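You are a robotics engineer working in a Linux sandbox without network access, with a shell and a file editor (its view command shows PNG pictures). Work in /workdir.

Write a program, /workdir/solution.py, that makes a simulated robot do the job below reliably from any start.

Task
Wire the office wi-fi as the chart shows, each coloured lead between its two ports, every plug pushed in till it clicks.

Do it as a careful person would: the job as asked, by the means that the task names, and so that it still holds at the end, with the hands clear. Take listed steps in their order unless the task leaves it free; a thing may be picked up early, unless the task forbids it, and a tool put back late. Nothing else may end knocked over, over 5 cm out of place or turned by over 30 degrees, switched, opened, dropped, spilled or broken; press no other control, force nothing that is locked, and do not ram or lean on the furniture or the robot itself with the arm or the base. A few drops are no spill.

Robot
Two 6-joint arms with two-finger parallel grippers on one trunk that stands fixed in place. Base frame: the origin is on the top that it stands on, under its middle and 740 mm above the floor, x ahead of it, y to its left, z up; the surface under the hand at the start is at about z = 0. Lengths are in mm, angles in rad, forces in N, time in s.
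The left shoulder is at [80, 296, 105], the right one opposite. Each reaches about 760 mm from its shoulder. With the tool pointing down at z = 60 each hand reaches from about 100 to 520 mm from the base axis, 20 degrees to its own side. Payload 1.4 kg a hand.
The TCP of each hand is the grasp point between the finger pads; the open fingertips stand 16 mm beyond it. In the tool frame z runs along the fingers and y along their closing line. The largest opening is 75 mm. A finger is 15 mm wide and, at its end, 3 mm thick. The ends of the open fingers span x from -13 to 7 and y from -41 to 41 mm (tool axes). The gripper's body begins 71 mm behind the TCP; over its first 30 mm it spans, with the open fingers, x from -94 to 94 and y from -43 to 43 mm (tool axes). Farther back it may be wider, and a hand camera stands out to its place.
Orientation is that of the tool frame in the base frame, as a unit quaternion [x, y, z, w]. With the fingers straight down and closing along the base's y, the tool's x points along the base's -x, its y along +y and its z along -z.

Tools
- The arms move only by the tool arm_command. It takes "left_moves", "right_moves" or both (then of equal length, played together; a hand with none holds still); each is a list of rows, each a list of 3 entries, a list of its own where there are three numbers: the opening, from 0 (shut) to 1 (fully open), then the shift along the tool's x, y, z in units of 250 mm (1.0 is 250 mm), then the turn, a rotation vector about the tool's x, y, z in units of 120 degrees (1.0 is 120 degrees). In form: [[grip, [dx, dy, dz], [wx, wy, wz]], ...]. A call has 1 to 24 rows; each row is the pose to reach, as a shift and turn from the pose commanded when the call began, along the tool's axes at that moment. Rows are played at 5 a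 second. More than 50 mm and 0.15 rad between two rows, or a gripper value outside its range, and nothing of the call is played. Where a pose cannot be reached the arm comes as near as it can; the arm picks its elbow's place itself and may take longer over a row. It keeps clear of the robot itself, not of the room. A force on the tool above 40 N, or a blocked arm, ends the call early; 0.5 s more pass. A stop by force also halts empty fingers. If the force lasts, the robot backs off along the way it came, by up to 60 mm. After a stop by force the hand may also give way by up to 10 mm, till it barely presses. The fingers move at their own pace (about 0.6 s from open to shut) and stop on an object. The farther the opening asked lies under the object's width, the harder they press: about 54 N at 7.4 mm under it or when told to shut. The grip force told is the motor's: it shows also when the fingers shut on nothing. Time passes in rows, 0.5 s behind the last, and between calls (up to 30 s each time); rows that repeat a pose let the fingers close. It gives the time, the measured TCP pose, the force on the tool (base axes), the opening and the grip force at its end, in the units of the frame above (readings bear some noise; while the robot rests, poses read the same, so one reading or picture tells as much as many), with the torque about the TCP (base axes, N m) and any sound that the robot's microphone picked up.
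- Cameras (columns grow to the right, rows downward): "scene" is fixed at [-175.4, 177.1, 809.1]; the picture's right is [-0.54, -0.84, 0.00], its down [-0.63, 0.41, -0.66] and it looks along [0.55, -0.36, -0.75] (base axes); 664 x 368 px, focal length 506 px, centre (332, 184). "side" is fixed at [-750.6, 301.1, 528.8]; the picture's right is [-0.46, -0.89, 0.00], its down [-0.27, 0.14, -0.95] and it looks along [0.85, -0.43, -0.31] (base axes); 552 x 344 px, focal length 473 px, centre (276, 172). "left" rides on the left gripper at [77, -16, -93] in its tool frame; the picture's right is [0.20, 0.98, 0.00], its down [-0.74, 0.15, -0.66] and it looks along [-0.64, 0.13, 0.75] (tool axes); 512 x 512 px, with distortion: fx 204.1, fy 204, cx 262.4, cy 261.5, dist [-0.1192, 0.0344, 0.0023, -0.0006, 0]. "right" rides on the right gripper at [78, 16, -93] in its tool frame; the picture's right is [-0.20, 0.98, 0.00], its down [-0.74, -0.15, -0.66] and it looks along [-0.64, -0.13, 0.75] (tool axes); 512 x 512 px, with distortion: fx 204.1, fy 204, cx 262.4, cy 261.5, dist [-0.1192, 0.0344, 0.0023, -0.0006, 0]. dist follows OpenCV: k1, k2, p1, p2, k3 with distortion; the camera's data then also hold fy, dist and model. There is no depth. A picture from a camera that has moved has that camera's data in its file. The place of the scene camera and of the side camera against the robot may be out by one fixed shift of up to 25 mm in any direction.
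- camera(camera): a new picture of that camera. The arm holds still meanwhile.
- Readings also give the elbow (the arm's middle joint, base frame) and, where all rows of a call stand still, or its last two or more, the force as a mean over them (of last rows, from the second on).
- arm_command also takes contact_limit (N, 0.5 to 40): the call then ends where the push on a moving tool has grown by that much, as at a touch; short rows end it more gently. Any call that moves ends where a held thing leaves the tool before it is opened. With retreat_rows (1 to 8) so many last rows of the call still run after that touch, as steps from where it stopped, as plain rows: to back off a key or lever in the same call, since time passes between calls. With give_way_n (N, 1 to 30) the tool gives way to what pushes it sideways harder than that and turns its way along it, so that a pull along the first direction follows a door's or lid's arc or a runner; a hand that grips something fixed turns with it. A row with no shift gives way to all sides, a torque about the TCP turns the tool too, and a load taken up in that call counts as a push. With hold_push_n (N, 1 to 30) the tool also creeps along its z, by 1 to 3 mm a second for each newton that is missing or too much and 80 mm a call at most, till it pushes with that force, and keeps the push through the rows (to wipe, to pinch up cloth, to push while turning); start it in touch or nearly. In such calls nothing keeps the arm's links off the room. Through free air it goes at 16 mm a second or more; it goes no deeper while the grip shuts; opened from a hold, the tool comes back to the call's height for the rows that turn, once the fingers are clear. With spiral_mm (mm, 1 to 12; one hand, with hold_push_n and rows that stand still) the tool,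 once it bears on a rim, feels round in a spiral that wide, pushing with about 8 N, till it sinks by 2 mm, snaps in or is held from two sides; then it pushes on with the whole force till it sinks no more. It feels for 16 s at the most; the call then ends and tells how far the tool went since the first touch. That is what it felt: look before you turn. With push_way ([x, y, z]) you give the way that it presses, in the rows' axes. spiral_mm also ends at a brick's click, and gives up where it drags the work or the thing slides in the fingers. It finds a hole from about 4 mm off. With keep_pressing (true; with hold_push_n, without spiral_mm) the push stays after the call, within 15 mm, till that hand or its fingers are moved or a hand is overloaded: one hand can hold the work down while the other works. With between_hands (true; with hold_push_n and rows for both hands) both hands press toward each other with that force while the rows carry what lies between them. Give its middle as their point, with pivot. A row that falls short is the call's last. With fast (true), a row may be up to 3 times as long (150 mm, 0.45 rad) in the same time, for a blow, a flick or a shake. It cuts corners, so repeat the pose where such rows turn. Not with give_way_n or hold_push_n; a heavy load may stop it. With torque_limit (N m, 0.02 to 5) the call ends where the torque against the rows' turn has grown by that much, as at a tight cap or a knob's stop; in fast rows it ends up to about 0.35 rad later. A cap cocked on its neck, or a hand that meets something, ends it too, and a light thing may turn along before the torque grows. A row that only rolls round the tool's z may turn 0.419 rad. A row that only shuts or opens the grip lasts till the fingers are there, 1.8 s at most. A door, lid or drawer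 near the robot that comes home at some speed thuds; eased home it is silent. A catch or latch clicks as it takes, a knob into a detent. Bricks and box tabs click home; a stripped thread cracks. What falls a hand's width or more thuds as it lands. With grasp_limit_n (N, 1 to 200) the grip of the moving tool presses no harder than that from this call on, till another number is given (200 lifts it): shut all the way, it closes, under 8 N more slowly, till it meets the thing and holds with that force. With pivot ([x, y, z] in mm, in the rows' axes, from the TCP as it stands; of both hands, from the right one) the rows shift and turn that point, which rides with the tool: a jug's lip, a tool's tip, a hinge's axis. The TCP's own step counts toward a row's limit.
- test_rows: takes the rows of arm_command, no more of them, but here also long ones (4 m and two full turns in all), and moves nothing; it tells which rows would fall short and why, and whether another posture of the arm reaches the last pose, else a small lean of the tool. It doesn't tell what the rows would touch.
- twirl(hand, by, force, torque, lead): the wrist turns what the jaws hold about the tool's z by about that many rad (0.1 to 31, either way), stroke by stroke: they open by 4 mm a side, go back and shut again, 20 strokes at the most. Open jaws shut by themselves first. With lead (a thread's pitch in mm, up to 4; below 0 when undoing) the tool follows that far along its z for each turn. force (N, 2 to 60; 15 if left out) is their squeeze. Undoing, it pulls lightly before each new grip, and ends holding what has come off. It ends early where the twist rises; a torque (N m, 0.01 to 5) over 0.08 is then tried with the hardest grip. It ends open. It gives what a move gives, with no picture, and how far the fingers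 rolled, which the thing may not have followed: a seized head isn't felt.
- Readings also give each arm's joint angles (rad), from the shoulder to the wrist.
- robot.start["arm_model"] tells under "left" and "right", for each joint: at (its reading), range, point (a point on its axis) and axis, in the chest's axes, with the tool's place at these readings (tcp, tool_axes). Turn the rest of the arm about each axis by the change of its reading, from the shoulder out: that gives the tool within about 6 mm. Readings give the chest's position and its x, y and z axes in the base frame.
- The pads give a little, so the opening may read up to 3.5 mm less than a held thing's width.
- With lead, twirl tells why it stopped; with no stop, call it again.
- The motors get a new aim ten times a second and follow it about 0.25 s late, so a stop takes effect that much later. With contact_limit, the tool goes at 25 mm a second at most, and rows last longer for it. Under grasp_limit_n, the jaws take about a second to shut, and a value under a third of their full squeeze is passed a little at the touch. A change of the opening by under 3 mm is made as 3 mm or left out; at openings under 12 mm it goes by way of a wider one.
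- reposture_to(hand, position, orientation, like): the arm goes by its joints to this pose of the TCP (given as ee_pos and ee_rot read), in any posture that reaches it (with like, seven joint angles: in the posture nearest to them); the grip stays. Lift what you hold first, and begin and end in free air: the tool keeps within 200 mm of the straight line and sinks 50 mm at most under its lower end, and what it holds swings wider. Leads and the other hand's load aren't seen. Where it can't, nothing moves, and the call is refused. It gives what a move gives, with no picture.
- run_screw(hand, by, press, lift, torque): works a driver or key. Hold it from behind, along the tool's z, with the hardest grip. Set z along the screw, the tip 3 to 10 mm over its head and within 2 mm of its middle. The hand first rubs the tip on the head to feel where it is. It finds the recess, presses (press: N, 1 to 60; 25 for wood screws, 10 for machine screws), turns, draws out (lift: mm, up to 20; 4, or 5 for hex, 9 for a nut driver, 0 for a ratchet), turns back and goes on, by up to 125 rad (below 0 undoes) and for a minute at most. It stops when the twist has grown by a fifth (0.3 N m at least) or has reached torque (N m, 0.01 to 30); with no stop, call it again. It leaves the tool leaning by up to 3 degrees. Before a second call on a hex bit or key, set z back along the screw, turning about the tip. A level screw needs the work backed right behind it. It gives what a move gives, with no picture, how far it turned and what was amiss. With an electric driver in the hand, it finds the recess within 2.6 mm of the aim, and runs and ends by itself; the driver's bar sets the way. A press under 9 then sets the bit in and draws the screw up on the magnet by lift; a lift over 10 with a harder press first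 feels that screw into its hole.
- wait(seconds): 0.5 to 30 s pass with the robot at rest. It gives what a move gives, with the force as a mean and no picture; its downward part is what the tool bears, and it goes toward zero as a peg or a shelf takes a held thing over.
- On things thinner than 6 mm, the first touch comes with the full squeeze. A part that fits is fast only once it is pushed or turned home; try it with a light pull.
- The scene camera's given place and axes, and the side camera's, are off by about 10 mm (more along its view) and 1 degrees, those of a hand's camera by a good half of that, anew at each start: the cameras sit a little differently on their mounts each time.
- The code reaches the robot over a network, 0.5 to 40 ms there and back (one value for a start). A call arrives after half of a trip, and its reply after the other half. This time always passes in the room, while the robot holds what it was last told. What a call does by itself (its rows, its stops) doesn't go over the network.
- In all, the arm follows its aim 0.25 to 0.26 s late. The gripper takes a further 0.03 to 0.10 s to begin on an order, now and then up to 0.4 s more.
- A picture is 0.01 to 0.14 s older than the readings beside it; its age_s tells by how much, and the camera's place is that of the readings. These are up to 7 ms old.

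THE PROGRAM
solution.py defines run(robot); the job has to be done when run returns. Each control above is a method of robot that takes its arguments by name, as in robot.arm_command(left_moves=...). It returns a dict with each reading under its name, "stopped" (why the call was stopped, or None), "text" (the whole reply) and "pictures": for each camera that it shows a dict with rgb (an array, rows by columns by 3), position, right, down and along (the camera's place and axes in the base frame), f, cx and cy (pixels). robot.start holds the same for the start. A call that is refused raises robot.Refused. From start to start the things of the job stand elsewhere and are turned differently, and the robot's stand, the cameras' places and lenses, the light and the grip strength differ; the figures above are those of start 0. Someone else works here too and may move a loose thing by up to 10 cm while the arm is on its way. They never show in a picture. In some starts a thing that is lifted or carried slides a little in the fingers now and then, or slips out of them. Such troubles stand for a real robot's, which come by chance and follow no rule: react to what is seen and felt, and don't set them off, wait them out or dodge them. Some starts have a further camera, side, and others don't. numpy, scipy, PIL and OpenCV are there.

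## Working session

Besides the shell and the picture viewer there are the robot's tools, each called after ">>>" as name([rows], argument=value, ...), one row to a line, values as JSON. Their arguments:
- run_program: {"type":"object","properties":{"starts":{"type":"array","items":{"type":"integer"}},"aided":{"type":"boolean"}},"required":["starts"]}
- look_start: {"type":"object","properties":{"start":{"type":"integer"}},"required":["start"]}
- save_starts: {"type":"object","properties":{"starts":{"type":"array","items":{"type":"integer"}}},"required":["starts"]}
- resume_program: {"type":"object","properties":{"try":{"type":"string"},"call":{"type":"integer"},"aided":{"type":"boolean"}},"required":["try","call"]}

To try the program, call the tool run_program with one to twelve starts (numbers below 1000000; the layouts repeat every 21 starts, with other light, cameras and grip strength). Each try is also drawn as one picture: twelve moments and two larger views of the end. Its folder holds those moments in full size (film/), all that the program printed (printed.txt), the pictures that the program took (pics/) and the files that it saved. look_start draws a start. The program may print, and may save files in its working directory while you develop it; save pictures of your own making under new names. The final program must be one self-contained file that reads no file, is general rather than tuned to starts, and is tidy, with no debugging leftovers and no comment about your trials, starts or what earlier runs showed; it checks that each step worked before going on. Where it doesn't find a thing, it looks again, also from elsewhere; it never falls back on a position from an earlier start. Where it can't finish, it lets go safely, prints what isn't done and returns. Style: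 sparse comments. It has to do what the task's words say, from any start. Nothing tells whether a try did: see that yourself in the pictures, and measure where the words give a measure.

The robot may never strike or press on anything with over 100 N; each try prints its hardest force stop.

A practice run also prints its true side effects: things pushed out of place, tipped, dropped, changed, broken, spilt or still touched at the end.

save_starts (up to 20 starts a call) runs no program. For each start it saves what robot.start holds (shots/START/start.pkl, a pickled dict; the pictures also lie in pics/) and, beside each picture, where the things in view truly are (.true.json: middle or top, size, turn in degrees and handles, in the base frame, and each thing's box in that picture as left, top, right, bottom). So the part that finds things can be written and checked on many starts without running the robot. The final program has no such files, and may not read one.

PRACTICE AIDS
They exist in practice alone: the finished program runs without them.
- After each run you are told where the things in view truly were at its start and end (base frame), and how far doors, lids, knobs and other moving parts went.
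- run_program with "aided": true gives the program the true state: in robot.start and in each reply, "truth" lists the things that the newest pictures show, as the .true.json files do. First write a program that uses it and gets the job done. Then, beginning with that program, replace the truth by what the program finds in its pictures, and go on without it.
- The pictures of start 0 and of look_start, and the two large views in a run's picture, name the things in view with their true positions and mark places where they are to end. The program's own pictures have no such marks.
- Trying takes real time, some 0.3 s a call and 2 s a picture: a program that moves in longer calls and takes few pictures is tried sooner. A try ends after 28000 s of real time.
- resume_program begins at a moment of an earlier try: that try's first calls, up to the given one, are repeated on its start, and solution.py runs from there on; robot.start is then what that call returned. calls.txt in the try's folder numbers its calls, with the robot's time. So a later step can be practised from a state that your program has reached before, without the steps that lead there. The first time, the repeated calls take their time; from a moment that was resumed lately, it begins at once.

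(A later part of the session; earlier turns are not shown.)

View /workdir/view/a.png

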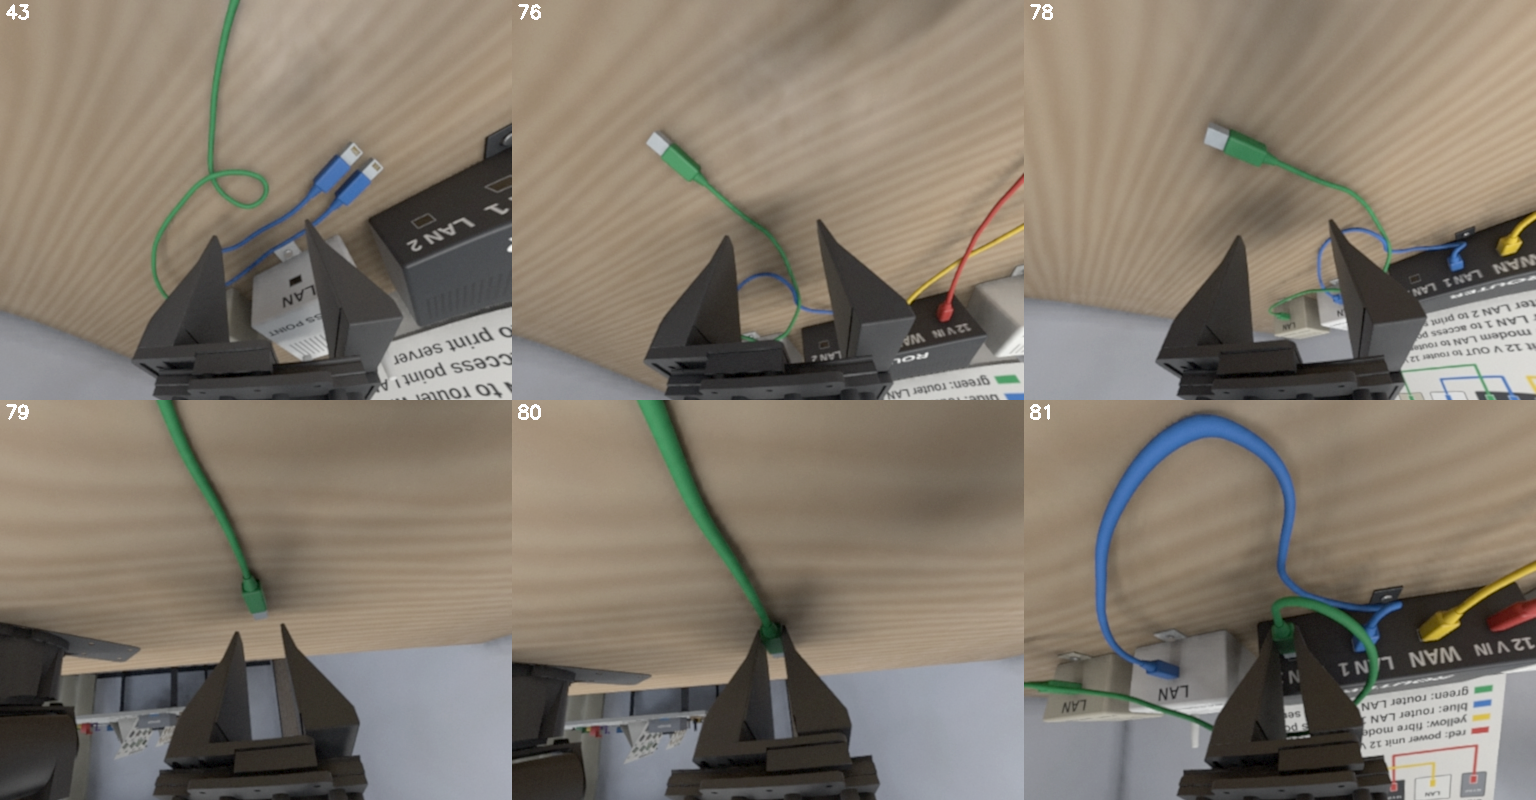

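```bash
cd /workdir; wc -l src/*.py; cat src/h_job.py
```

```text
  132 src/a_geom.py
  124 src/b_cam.py
  160 src/c_row.py
  161 src/d_calib.py
  354 src/e_plug.py
  279 src/f_arm.py
  157 src/g_grip.py
  467 src/h_job.py
   17 src/y_probe.py
   39 src/z_dev.py
 1890 total


# ---------------------------------------------------------------- plugging in

# Where the tip feels for the socket in turn: sideways and upward from where it is thought to be.
SEARCH = [(0, 0), (0, 0), (0, 2), (0, -2), (1.8, 0), (-1.8, 0), (0, 4), (0, -4), (3.2, 0), (-3.2, 0)]
# The pushes that follow one another till the plug clicks: force, and its swing sideways and nose down in degrees.
PUSHES = [(24, (0, 0)), (26, (0, 3.5)), (26, (0, -3.5)), (27, (3, 0)), (27, (-3, 0)), (28, (0, 7)), (28, (0, -7))]


def circles(n, r0, r1):
    a = np.arange(n) * np.pi / 3
    return np.linspace(r0, r1, n)[:, None] * np.c_[np.cos(a), np.sin(a)]


class Insertion:
    """Brings a held plug home in a port. Depths count from the box's face to the plug's tip."""

    def __init__(self, hand, colour, S, G):
        self.hand, self.arm, self.S, self.G, self.tip = hand, hand.arm, S, G, SHAPES[colour].tip
        self.mouth, self.home, self.trim = apply(S, (HALF_BODY, 0, 0)) + [0, 0, 0.6], self.tip - HALF_BODY, np.zeros(3)
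        self.arm.clicked = False

    def tool(self, depth, offset=(0, 0), swing=(0, 0)):
        tip = heading(self.mouth + [offset[0], depth, offset[1]], swing[0], 0, -swing[1])
        return tip @ frame(self.S[:3, :3]) @ shift(-self.tip, 0, 0) @ self.G

    def command(self, depth, force, offset=(0, 0), swing=(0, 0)):
        point = self.mouth + [0, depth, 0]
        return shift(*self.trim) @ self.hand.pushing(self.tool(depth, offset, swing), point, np.array([0, force, 0.0]))

    @property
    def depth(self):
        return apply(self.hand.pose @ inv(self.G), (self.tip, 0, 0))[1]

    def play(self, commands, step):
        self.arm.play(self.arm.rows(commands, step))
        note('      tip', apply(self.hand.pose @ inv(self.G), (self.tip, 0, 0)) - self.mouth, 'ang', Rotation.from_matrix((inv(self.S) @ self.hand.pose @ inv(self.G))[:3, :3]).as_euler('ZYX', degrees=True), 'trim', self.trim)  #D
        if self.arm.width < 8:
            raise Setback('the plug slipped out')

    def stand_off(self):
        """Stops just before the socket; shrinking circles centre the joints in their friction, and the sag is trimmed out."""
        for _ in range(2):
            self.play([self.command(-6, 0, c) for c in circles(13, 3, 0)], 10)
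            sag = self.arm.aim[:3, 3] - self.arm.pose[:3, 3]
            if norm(sag) > 6:
                return
            change, self.trim = norm(sag - self.trim), sag
            if change < 2.5:
                return

    def feel(self, offset):
        """Circles on the face with a light push, then pushes on; true if the tip went in."""
        path = [self.command(0, 1.5, offset + c) for c in circles(15, 2.8, 0.5)]
        path += [self.command(depth, force, offset) for depth, force in ((2, 2.5), (4, 4), (6, 7), (7, 10), (7, 10), (7, 5), (7, 0.5), (7, 0.3))]
        self.play(path, 45)
        return self.depth > 2.4

    def press(self):
        """Firm pushes till the plug clicks; they end early if its tip turns out not to be in the socket."""
        for k, (force, swing) in enumerate(PUSHES):
            if self.arm.clicked or self.depth < (2.4 if k < 2 else 4):
                break
            forces = np.r_[np.linspace(2, force, 6), force, np.linspace(force, 0.5, 6)[1:], 0.3]
            self.play([self.command(self.home - 2, f, swing=swing) for f in forces], 48)
            note('  pressed', force, swing)  #D
        return self.arm.clicked

    def back_out(self):
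        """Draws the plug out; false if it holds."""
        for force in (2, 6, 11):
            depth = self.depth
            pull = [self.command(depth - 2, -force, swing=c) for c in circles(7, 2, 0)] if depth > 2 else []
            self.play(pull + [self.command(min(depth, 2) - 10, 0)] * 2, 30)
            if self.depth < 0:
                return True
        return False


# ---------------------------------------------------------------- the job

SWEEP = [np.array([x, y]) for x in (-260, -120, 20, 160, 300) for y in (-70, -210)]
# The lead, and how many of its plugs are left loose.
ORDER = [('yellow', 1), ('yellow', 0), ('red', 1), ('red', 0), ('green', 1), ('blue', 1), ('blue', 0), ('green', 0)]
# A twisted cord keeps its plug rolled on the desk; the fingers then try these tilts.
ROLLS = (28, -28, 48, -48)
ROUNDS, TRIES, WIDEST_GAP = 3, 5, 3


class Pick:
    """A loose plug at P, with its grip and its port; G is the tool's pose in the plug's frame once it is held."""

    def __init__(self, colour, port, P, grip, surround):
        self.colour, self.port, self.P, self.grip, self.surround, self.G = colour, port, P, grip, surround, None

    @property
    def crowded(self):
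        return self.grip.on_cord or self.surround.crowding(apply(lying(self.P), self.grip.footprint())) > 0.3


class Job:
    def __init__(self, arm, calibration):
        self.arm, self.hand = arm, Hand(arm, calibration)
        self.fixed_blocks = list(self.hand.blocks)
        self.seated, self.fresh, self.held, self.surplus = {}, list(calibration.views), None, False
        self.seats = {port: seat(port) for port in PORTS}
        self.spots = {colour: [] for colour in CHART}
        self.failures = {colour: [] for colour in CHART}
        self.random = np.random.default_rng(0)
        for colour in CHART:
            for _, P in sorted((found for view in self.fresh for found in find_plugs(view, colour)), key=first):
                if all(norm(P[:2, 3] - spot) > 15 for spot in self.spots[colour]):
                    self.spots[colour].append(P[:2, 3])
        note('spots', self.spots)  #D
        self.things_moved()

    def things_moved(self):
        for view in self.fresh:
            view.forget()
        self.fresh = []

    def set_seated(self, port, colour):
        self.seated.pop(port, None)
        if colour is not None:
            self.seated[port] = colour
        xs = [PORTS[name][0] for name in self.seated]
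        self.hand.blocks = self.fixed_blocks + [(x - 9, -42, 0, x + 9, 0, PORT_Z + 8) for x in xs]

    def open_ports(self, colour):
        return [port for port in CHART[colour] if port not in self.seated]

    def hold(self, pick, G=None):
        self.held, self.hand.load = pick, np.zeros((0, 3))
        if pick is not None:
            pick.G = G
            ends = np.linspace(BOOT_END, SHAPES[pick.colour].tip, 6)
            self.hand.load = apply(inv(G), np.vstack([cuboid(a, b, 6, 5) for a, b in ends.reshape(-1, 2)]))

    def look(self):
        plugs = [(colour, self.seats[port]) for port, colour in self.seated.items()]
        if self.held:
            plugs.append((self.held.colour, self.hand.pose @ inv(self.held.G)))
        view = self.hand.look([body for colour, P in plugs for body in outline_bodies(colour, P)])
        keep(view, self)  #D
        self.fresh.append(view)
        if len(self.fresh) > 4:
            self.fresh.pop(0).forget()
        return view

    def look_at(self, spot, earlier=None):
        for T in islice(viewpoints(self.hand, spot, earlier), 0, 24, 8):
            try:
                self.hand.travel(T, VIEWING_OPENING)
                return self.look()
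            except Setback as setback:  #D
                note('  viewpoint:', setback)  #D
            except Setback:
                continue
        return None

    def locate(self, colour):
        """The lead's loose plugs, and the pictures from close above that show them."""
        def meeting(spots):
            return np.mean([spot for spot in spots[:2] if norm(spot - spots[0]) < 90], 0)

        known, middle = self.spots[colour], np.array([np.mean([PORTS[port][0] for port in CHART[colour]]), -100])
        queue = [meeting(known)] + [spot for spot in known[1:] if norm(spot - known[0]) >= 90] if known else []
        for spot in queue + sorted(SWEEP, key=lambda spot: norm(spot - middle)):
            views = [self.look_at(spot)]
            sightings = [P for _, P in find_plugs(views[0], colour)] if views[0] else []
            note('  found', colour, 'near', spot, [np.r_[P[:3, 3], yaw_of(P)] for P in sightings])  #D
            if not sightings:
                continue
            there = meeting([P[:2, 3] for P in sightings])
            for _ in range(1 if norm(there - spot) < 45 else 2):
                view = self.look_at(there, views[-1])
                if view:
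                    views.append(view)
                    sightings = [P for _, P in find_plugs(view, colour)] + sightings
            plugs = confirm_plugs(views[-2:], colour, sightings)
            if plugs:
                self.spots[colour] = [P[:2, 3] for P in plugs] + [s for s in known if norm(s - there) > 120][:1]
                return plugs, views[-2:]
        raise Setback('no loose plug found')

    def choose(self, colour):
        """Which plug to take, and how. The far port comes first; plugs that lie side by side keep their sides."""
        (plugs, views), ports = self.locate(colour), self.open_ports(colour)
        self.surplus = len(plugs) > len(ports)
        if len(plugs) == len(ports) == 2:
            leftward = plugs[0][:2, 1] + plugs[1][:2, 1]
            plugs.sort(key=lambda P: (P[:2, 3] @ leftward) * np.sign(PORTS[ports[0]][0]))
        leans, failures, picks = port_leans(self.hand, ports[0]), self.failures[colour], []
        for k, P in enumerate(plugs):
            tried = [pick.grip for pick in failures if norm(pick.P[:2, 3] - P[:2, 3]) < 15]

            def penalty(grip, tried=tried):
                alike = sum((abs(other.station - grip.station) < 10) + (other.bearing == grip.bearing) for other in tried)
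                return 0.25 * alike + 0.03 * min(len(failures), 4) * self.random.random()

            cord = follow_cord(views, colour, P)
            surround = Surround(views, colour, P)
            cost, grip = choose_grip(self.hand, surround, P, grip_options(leans, cord), penalty)
            note('  option', P[:3, 3], round(yaw_of(P)), ports[0], round(float(cost), 2), 'cord', len(cord), grip and (grip.direct, grip.bearing, round(grip.opening), grip.aside))  #D
            picks.append((cost + 0.2 * k, Pick(colour, ports[0], P, grip, surround)))
        pick = min(picks, key=first)[1]
        if pick.grip is None:
            raise Setback('the plug lies out of reach')
        return pick

    def look_again(self, pick):
        """Checks and refines the plug's place from just over it."""
        grip, view = pick.grip, self.look()
        if grip.on_cord:
            pick.P = lying(pick.P)
            strip = apply(pick.P @ grip.place, [[(x, y, 0) for x in range(-6, 7, 3)] for y in range(-6, 7)])
            if np.nan_to_num(view.values(tint(view, pick.colour), strip), nan=0.5).mean(1).max() < 0.4:
                raise Setback('the cord is not where it was seen')
            return
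        seen, doubts = refit(self.fresh[-3:], pick.colour, pick.P)
        yaw, pitch, _ = Rotation.from_matrix(seen[:3, :3]).as_euler('ZYX', degrees=True)
        note('  refit', seen[:3, 3], Rotation.from_matrix(seen[:3, :3]).as_euler('ZYX', degrees=True), 'doubt', doubts)  #D
        if doubts[-1] > 0.36 or norm(seen[:2, 3] - pick.P[:2, 3]) > 9:
            raise Setback('the plug is not where it was seen')
        flat = abs(pitch) < 4 and seen[2, 3] < LYING_Z + 1.5
        pick.P = lying(seen) if flat else heading(seen[:3, 3], yaw, np.clip(pitch, -12, 12))

    def shut_on(self, pick, T):
        """Lowers the fingers to T and shuts them; by how much they stay wider than on the plug alone."""
        if self.hand.reach(T, shift(0, 0, 18) @ T) > 7:
            raise Setback('the fingers met something on their way down')
        self.hand.grip(0)
        note('  gripped', numbers_of(pick.grip.held(pick.P, self.hand.pose)), 'asked', numbers_of(pick.grip.pose), 'width', self.arm.width)  #D
        if self.arm.width < 1.0:
            raise Setback('the fingers shut on nothing')
        spare = self.arm.width + 1.2 - (3.3 if pick.grip.on_cord else 2 * SHAPES[pick.colour].half_width)
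        if spare > 1.5 and pick.crowded:
            raise Setback('something else is between the fingers')
        return spare

    def take(self, pick):
        """Takes hold of the plug; true if it sits in the fingers as a port needs it."""
        hand = self.hand
        hand.travel(HOVER @ lying(pick.P) @ pick.grip.pose, pick.grip.opening, 55)
        self.look_again(pick)
        poses = [T for T in map(pick.grip.at, (pick.P, lying(pick.P))) if hand.fits(T, pick.grip.opening, 0, 0.0)]
        if not poses:
            raise Setback('no room for the hand at the plug')
        spare = self.shut_on(pick, poses[0])
        for grip in map(pick.grip.rolled, ROLLS):
            T = grip.at(lying(pick.P))
            if grip.direct and abs(spare) > 0.9 and hand.fits(T, grip.opening, 2) and hand.fits(HOVER @ T, grip.opening, 2, 0.03):
                hand.grip(grip.opening)
                hand.move(shift(0, 0, 18) @ hand.pose)
                pick.grip = grip
                spare = self.shut_on(pick, T)
        self.hold(pick, pick.grip.held(pick.P, hand.pose))
        self.look()  #D
        square = pick.grip.direct and abs(spare) < 0.9
        if pick.crowded and not square:
            hand.grip(0, LIGHT_SQUEEZE)
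        return square

    def draw_clear(self, pick):
        """Draws the plug back along its cord till nothing is over it."""
        hand, width = self.hand, self.arm.width
        for back in (0, 15, 30, 50, 75):
            T = shift(*(-back * (lying(pick.P) @ pick.grip.place)[:3, 0] + [0, 0, 4])) @ hand.pose
            if all(hand.clearance(shift(0, 0, up) @ T, width) > 0 for up in (0, 12, 24, 36, 48)) and hand.solve(T) is not None:
                if back:
                    hand.move(T)
                break
        if pick.grip.on_cord:
            hand.load = np.zeros((0, 3))

    def lay_down(self, pick, least):
        """Lays the held plug on a free place, at least so far from where it was taken."""
        hand, ports, origin = self.hand, CHART[pick.colour], pick.P[:2, 3]
        goal = np.array([PORTS[pick.port][0], -110])
        anchors = [np.array([PORTS[port][0], -50]) for port in ports if port in self.seated]
        span = abs(PORTS[ports[0]][0] - PORTS[ports[1]][0]) + 70

        def extra(spots):
            costs = norm(spots - goal, axis=1) / 700 + 0.1 * min(len(self.failures[pick.colour]), 4) * self.random.random(len(spots))
            for other in self.spots[pick.colour]:
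                costs += np.maximum(1 - norm(spots - other, axis=1) / 50, 0)
            for anchor in anchors:
                costs[norm(spots - anchor, axis=1) > max(span, norm(origin - anchor))] = np.inf
            return np.where(norm(spots - origin, axis=1) < least, np.inf, costs)

        Q = choose_spot(hand, pick.surround, pick.P, pick.G, port_leans(hand, pick.port)[0], extra)
        if Q is None:
            raise Setback('no free place for the plug')
        hand.travel(shift(0, 0, 15) @ Q @ pick.G, floor=45)
        hand.reach(shift(0, 0, 0.5) @ Q @ pick.G)
        self.spots[pick.colour].insert(0, Q[:2, 3])
        self.let_go(HOVER @ Q @ pick.G)

    def let_go(self, away):
        self.hand.grip(self.arm.width + 11 if self.arm.opening == 0 else self.arm.opening)
        self.hold(None)
        self.things_moved()
        self.hand.move(away)

    def check_hold(self, insertion):
        """Takes in how the plug has slid in the fingers; false if the hand then has no room at the port."""
        pick, view = self.held, self.look()
        G = inv(held_slip(view, pick.colour, view.tool @ inv(pick.G))) @ pick.G
        fits = numbers_of(G)[4] > LEAST_LEAN and self.hand.solve(insertion.S @ G, 0.0) is not None
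        self.hold(pick, G)
        if fits:
            moved, insertion.G = norm(log6(inv(G) @ insertion.G) * [1, 1, 1, 30, 30, 30]), G
            if moved > 2.5:
                insertion.stand_off()
        return fits

    def plug_in(self, pick):
        S = plan_seat(self.hand, pick.port, pick.G)[1]
        if S is None:
            raise Setback('the port is out of reach')
        insertion = Insertion(self.hand, pick.colour, S, pick.G)
        self.hand.travel(insertion.tool(-22))
        self.seats[pick.port], entries = S, 0
        for k, offset in enumerate(SEARCH):
            insertion.stand_off()
            if k in (0, 2, 6) and not self.check_hold(insertion):
                break
            if insertion.feel(np.array(offset)):
                note('  captured', pick.colour, pick.port, 'try', k)  #D
                entries += 1
                if insertion.press() or insertion.depth >= 4 or entries == 3:
                    break
        self.finish(insertion, pick)

    def finish(self, insertion, pick):
        """Leaves a plug that has clicked, or that holds against a pull; else it is drawn out."""
        if not self.arm.clicked and insertion.back_out():
            raise Setback('the plug did not go home')
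        note('  SEATED', pick.colour, pick.port, self.arm.clicked)  #D
        self.look()  #D
        self.set_seated(pick.port, pick.colour)
        self.let_go(insertion.S @ shift(-8, 0, 30) @ insertion.G)

    def push_home(self, colour, port, out):
        """Takes a plug that sticks halfway in its port, and presses it in."""
        hand, S = self.hand, self.seats[port]
        grip = Grip(lean=port_leans(hand, port)[0])
        T = S @ shift(-out, 0, 0) @ grip.pose
        hand.travel(S @ shift(-8 - out, 0, 30) @ grip.pose, grip.opening)
        hand.reach(T)
        hand.grip(0)
        self.hold(Pick(colour, port, heading((S[0, 3], -90, LYING_Z), 90), grip, None), grip.pose)
        insertion = Insertion(hand, colour, S, grip.pose)
        insertion.press()
        self.finish(insertion, self.held)

    def gaps(self, colour, port):
        """How far the plug stands out from its port, in the last picture and then in new ones."""
        spot, view = np.array([PORTS[port][0], -10]), self.fresh[-1] if self.fresh else None
        for k in range(4):
            if k:
                view = self.look_at(spot + [20, 0], view)
            if view and norm(view.C[:2, 3] - spot) < 125 and view.C[2, 3] > 110:
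                view.hidden = view.hand
                gap = standing_out(view, colour, self.seats[port])
                if gap is not None:
                    yield gap

    def inspect(self, ports):
        """Looks whether the plugs in these ports are home, and sees to those that aren't."""
        self.arm.popped = self.surplus = False
        for port in sorted(ports, key=lambda name: PORTS[name][0]):
            colour = next(c for c in CHART if port in CHART[c])
            gaps = self.gaps(colour, port)
            gap = next(gaps, None)
            if gap is not None and gap > WIDEST_GAP and port in self.seated:
                gap = min(gap, next(gaps, gap))
            note('  INSPECT', port, gap, port in self.seated)  #D
            if gap is not None and (gap > WIDEST_GAP or port not in self.seated):
                self.set_seated(port, None)
                if np.isfinite(gap):
                    self.attempt(self.push_home, colour, port, gap)

    def recover(self):
        """Puts down what the fingers hold, and lifts the hand."""
        hand, pick = self.hand, self.held
        if pick and self.arm.width > 1.0 and hand.pose[2, 3] > 30:
            if pick.surround:
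                try:
                    return self.lay_down(pick, 0)
                except Setback:
                    pass
            hand.travel(shift(0, 0, 1) @ lying(pick.P) @ pick.G, floor=45)
            self.spots[pick.colour].insert(0, pick.P[:2, 3])
        elif pick:
            self.spots[pick.colour].insert(0, (hand.pose @ inv(pick.G))[:2, 3])
        return self.let_go(hand.place(hand.raised(self.arm.aimed_joints(), 60)))

    def attempt(self, action, *arguments):
        """Runs an action; after a setback the hand ends empty and false is returned."""
        try:
            action(*arguments)
            return True
        except Setback as setback:
            print(f'Setback: {setback}.')
            note('SETBACK', setback)  #D
        try:
            self.recover()
        except Setback as setback:
            print(f'Setback in putting down: {setback}.')
            note('SETBACK in recovery', setback)  #D
            self.hand.grip(max(self.arm.opening, self.arm.width + 8))
            self.hold(None)
        return False

    def handle(self, pick):
        square = self.take(pick)
        self.spots[pick.colour] = [spot for spot in self.spots[pick.colour] if norm(spot - pick.P[:2, 3]) > 12]
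        self.draw_clear(pick)
        if square:
            self.plug_in(pick)
        else:
            self.lay_down(pick, 30)

    def step(self, colour):
        """Plugs in one plug of the lead, or lays one ready for that."""
        pick = self.choose(colour)
        if not self.attempt(self.handle, pick):
            self.failures[colour].append(pick)
        pick.surround = None

    def work(self):
        for _ in range(ROUNDS):
            for colour, left in ORDER:
                for _ in range(TRIES):
                    if len(self.open_ports(colour)) <= left:
                        break
                    note('STEP', colour)  #D
                    found = self.attempt(self.step, colour)
                    if self.arm.popped or self.surplus:
                        self.inspect(list(self.seated))
                    if not found:
                        self.inspect(self.open_ports(colour))
                        break
            self.inspect(PORTS)
            if len(self.seated) == len(PORTS) and not self.arm.popped:
                break

    def park(self):
        self.hand.travel(tool_pose((20, -140, 150), 70, 15), FULL_OPENING)


def run(robot):
    robot = Spy(robot)  #D
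    arm = Arm(robot)
    calibration = survey(arm)
    if calibration is None:
        print('Not done: the router was not found; no lead is plugged in.')
        return
    [keep(view, None) for view in calibration.views]  #D
    job = Job(arm, calibration)
    guarded(job)  #D
    #F job.work()
    #F job.attempt(job.park)
    missing = [port for port in PORTS if port not in job.seated]
    print('Not done: no plug is home in ' + ', '.join(missing) + '.' if missing else 'All four leads are plugged in.')
```

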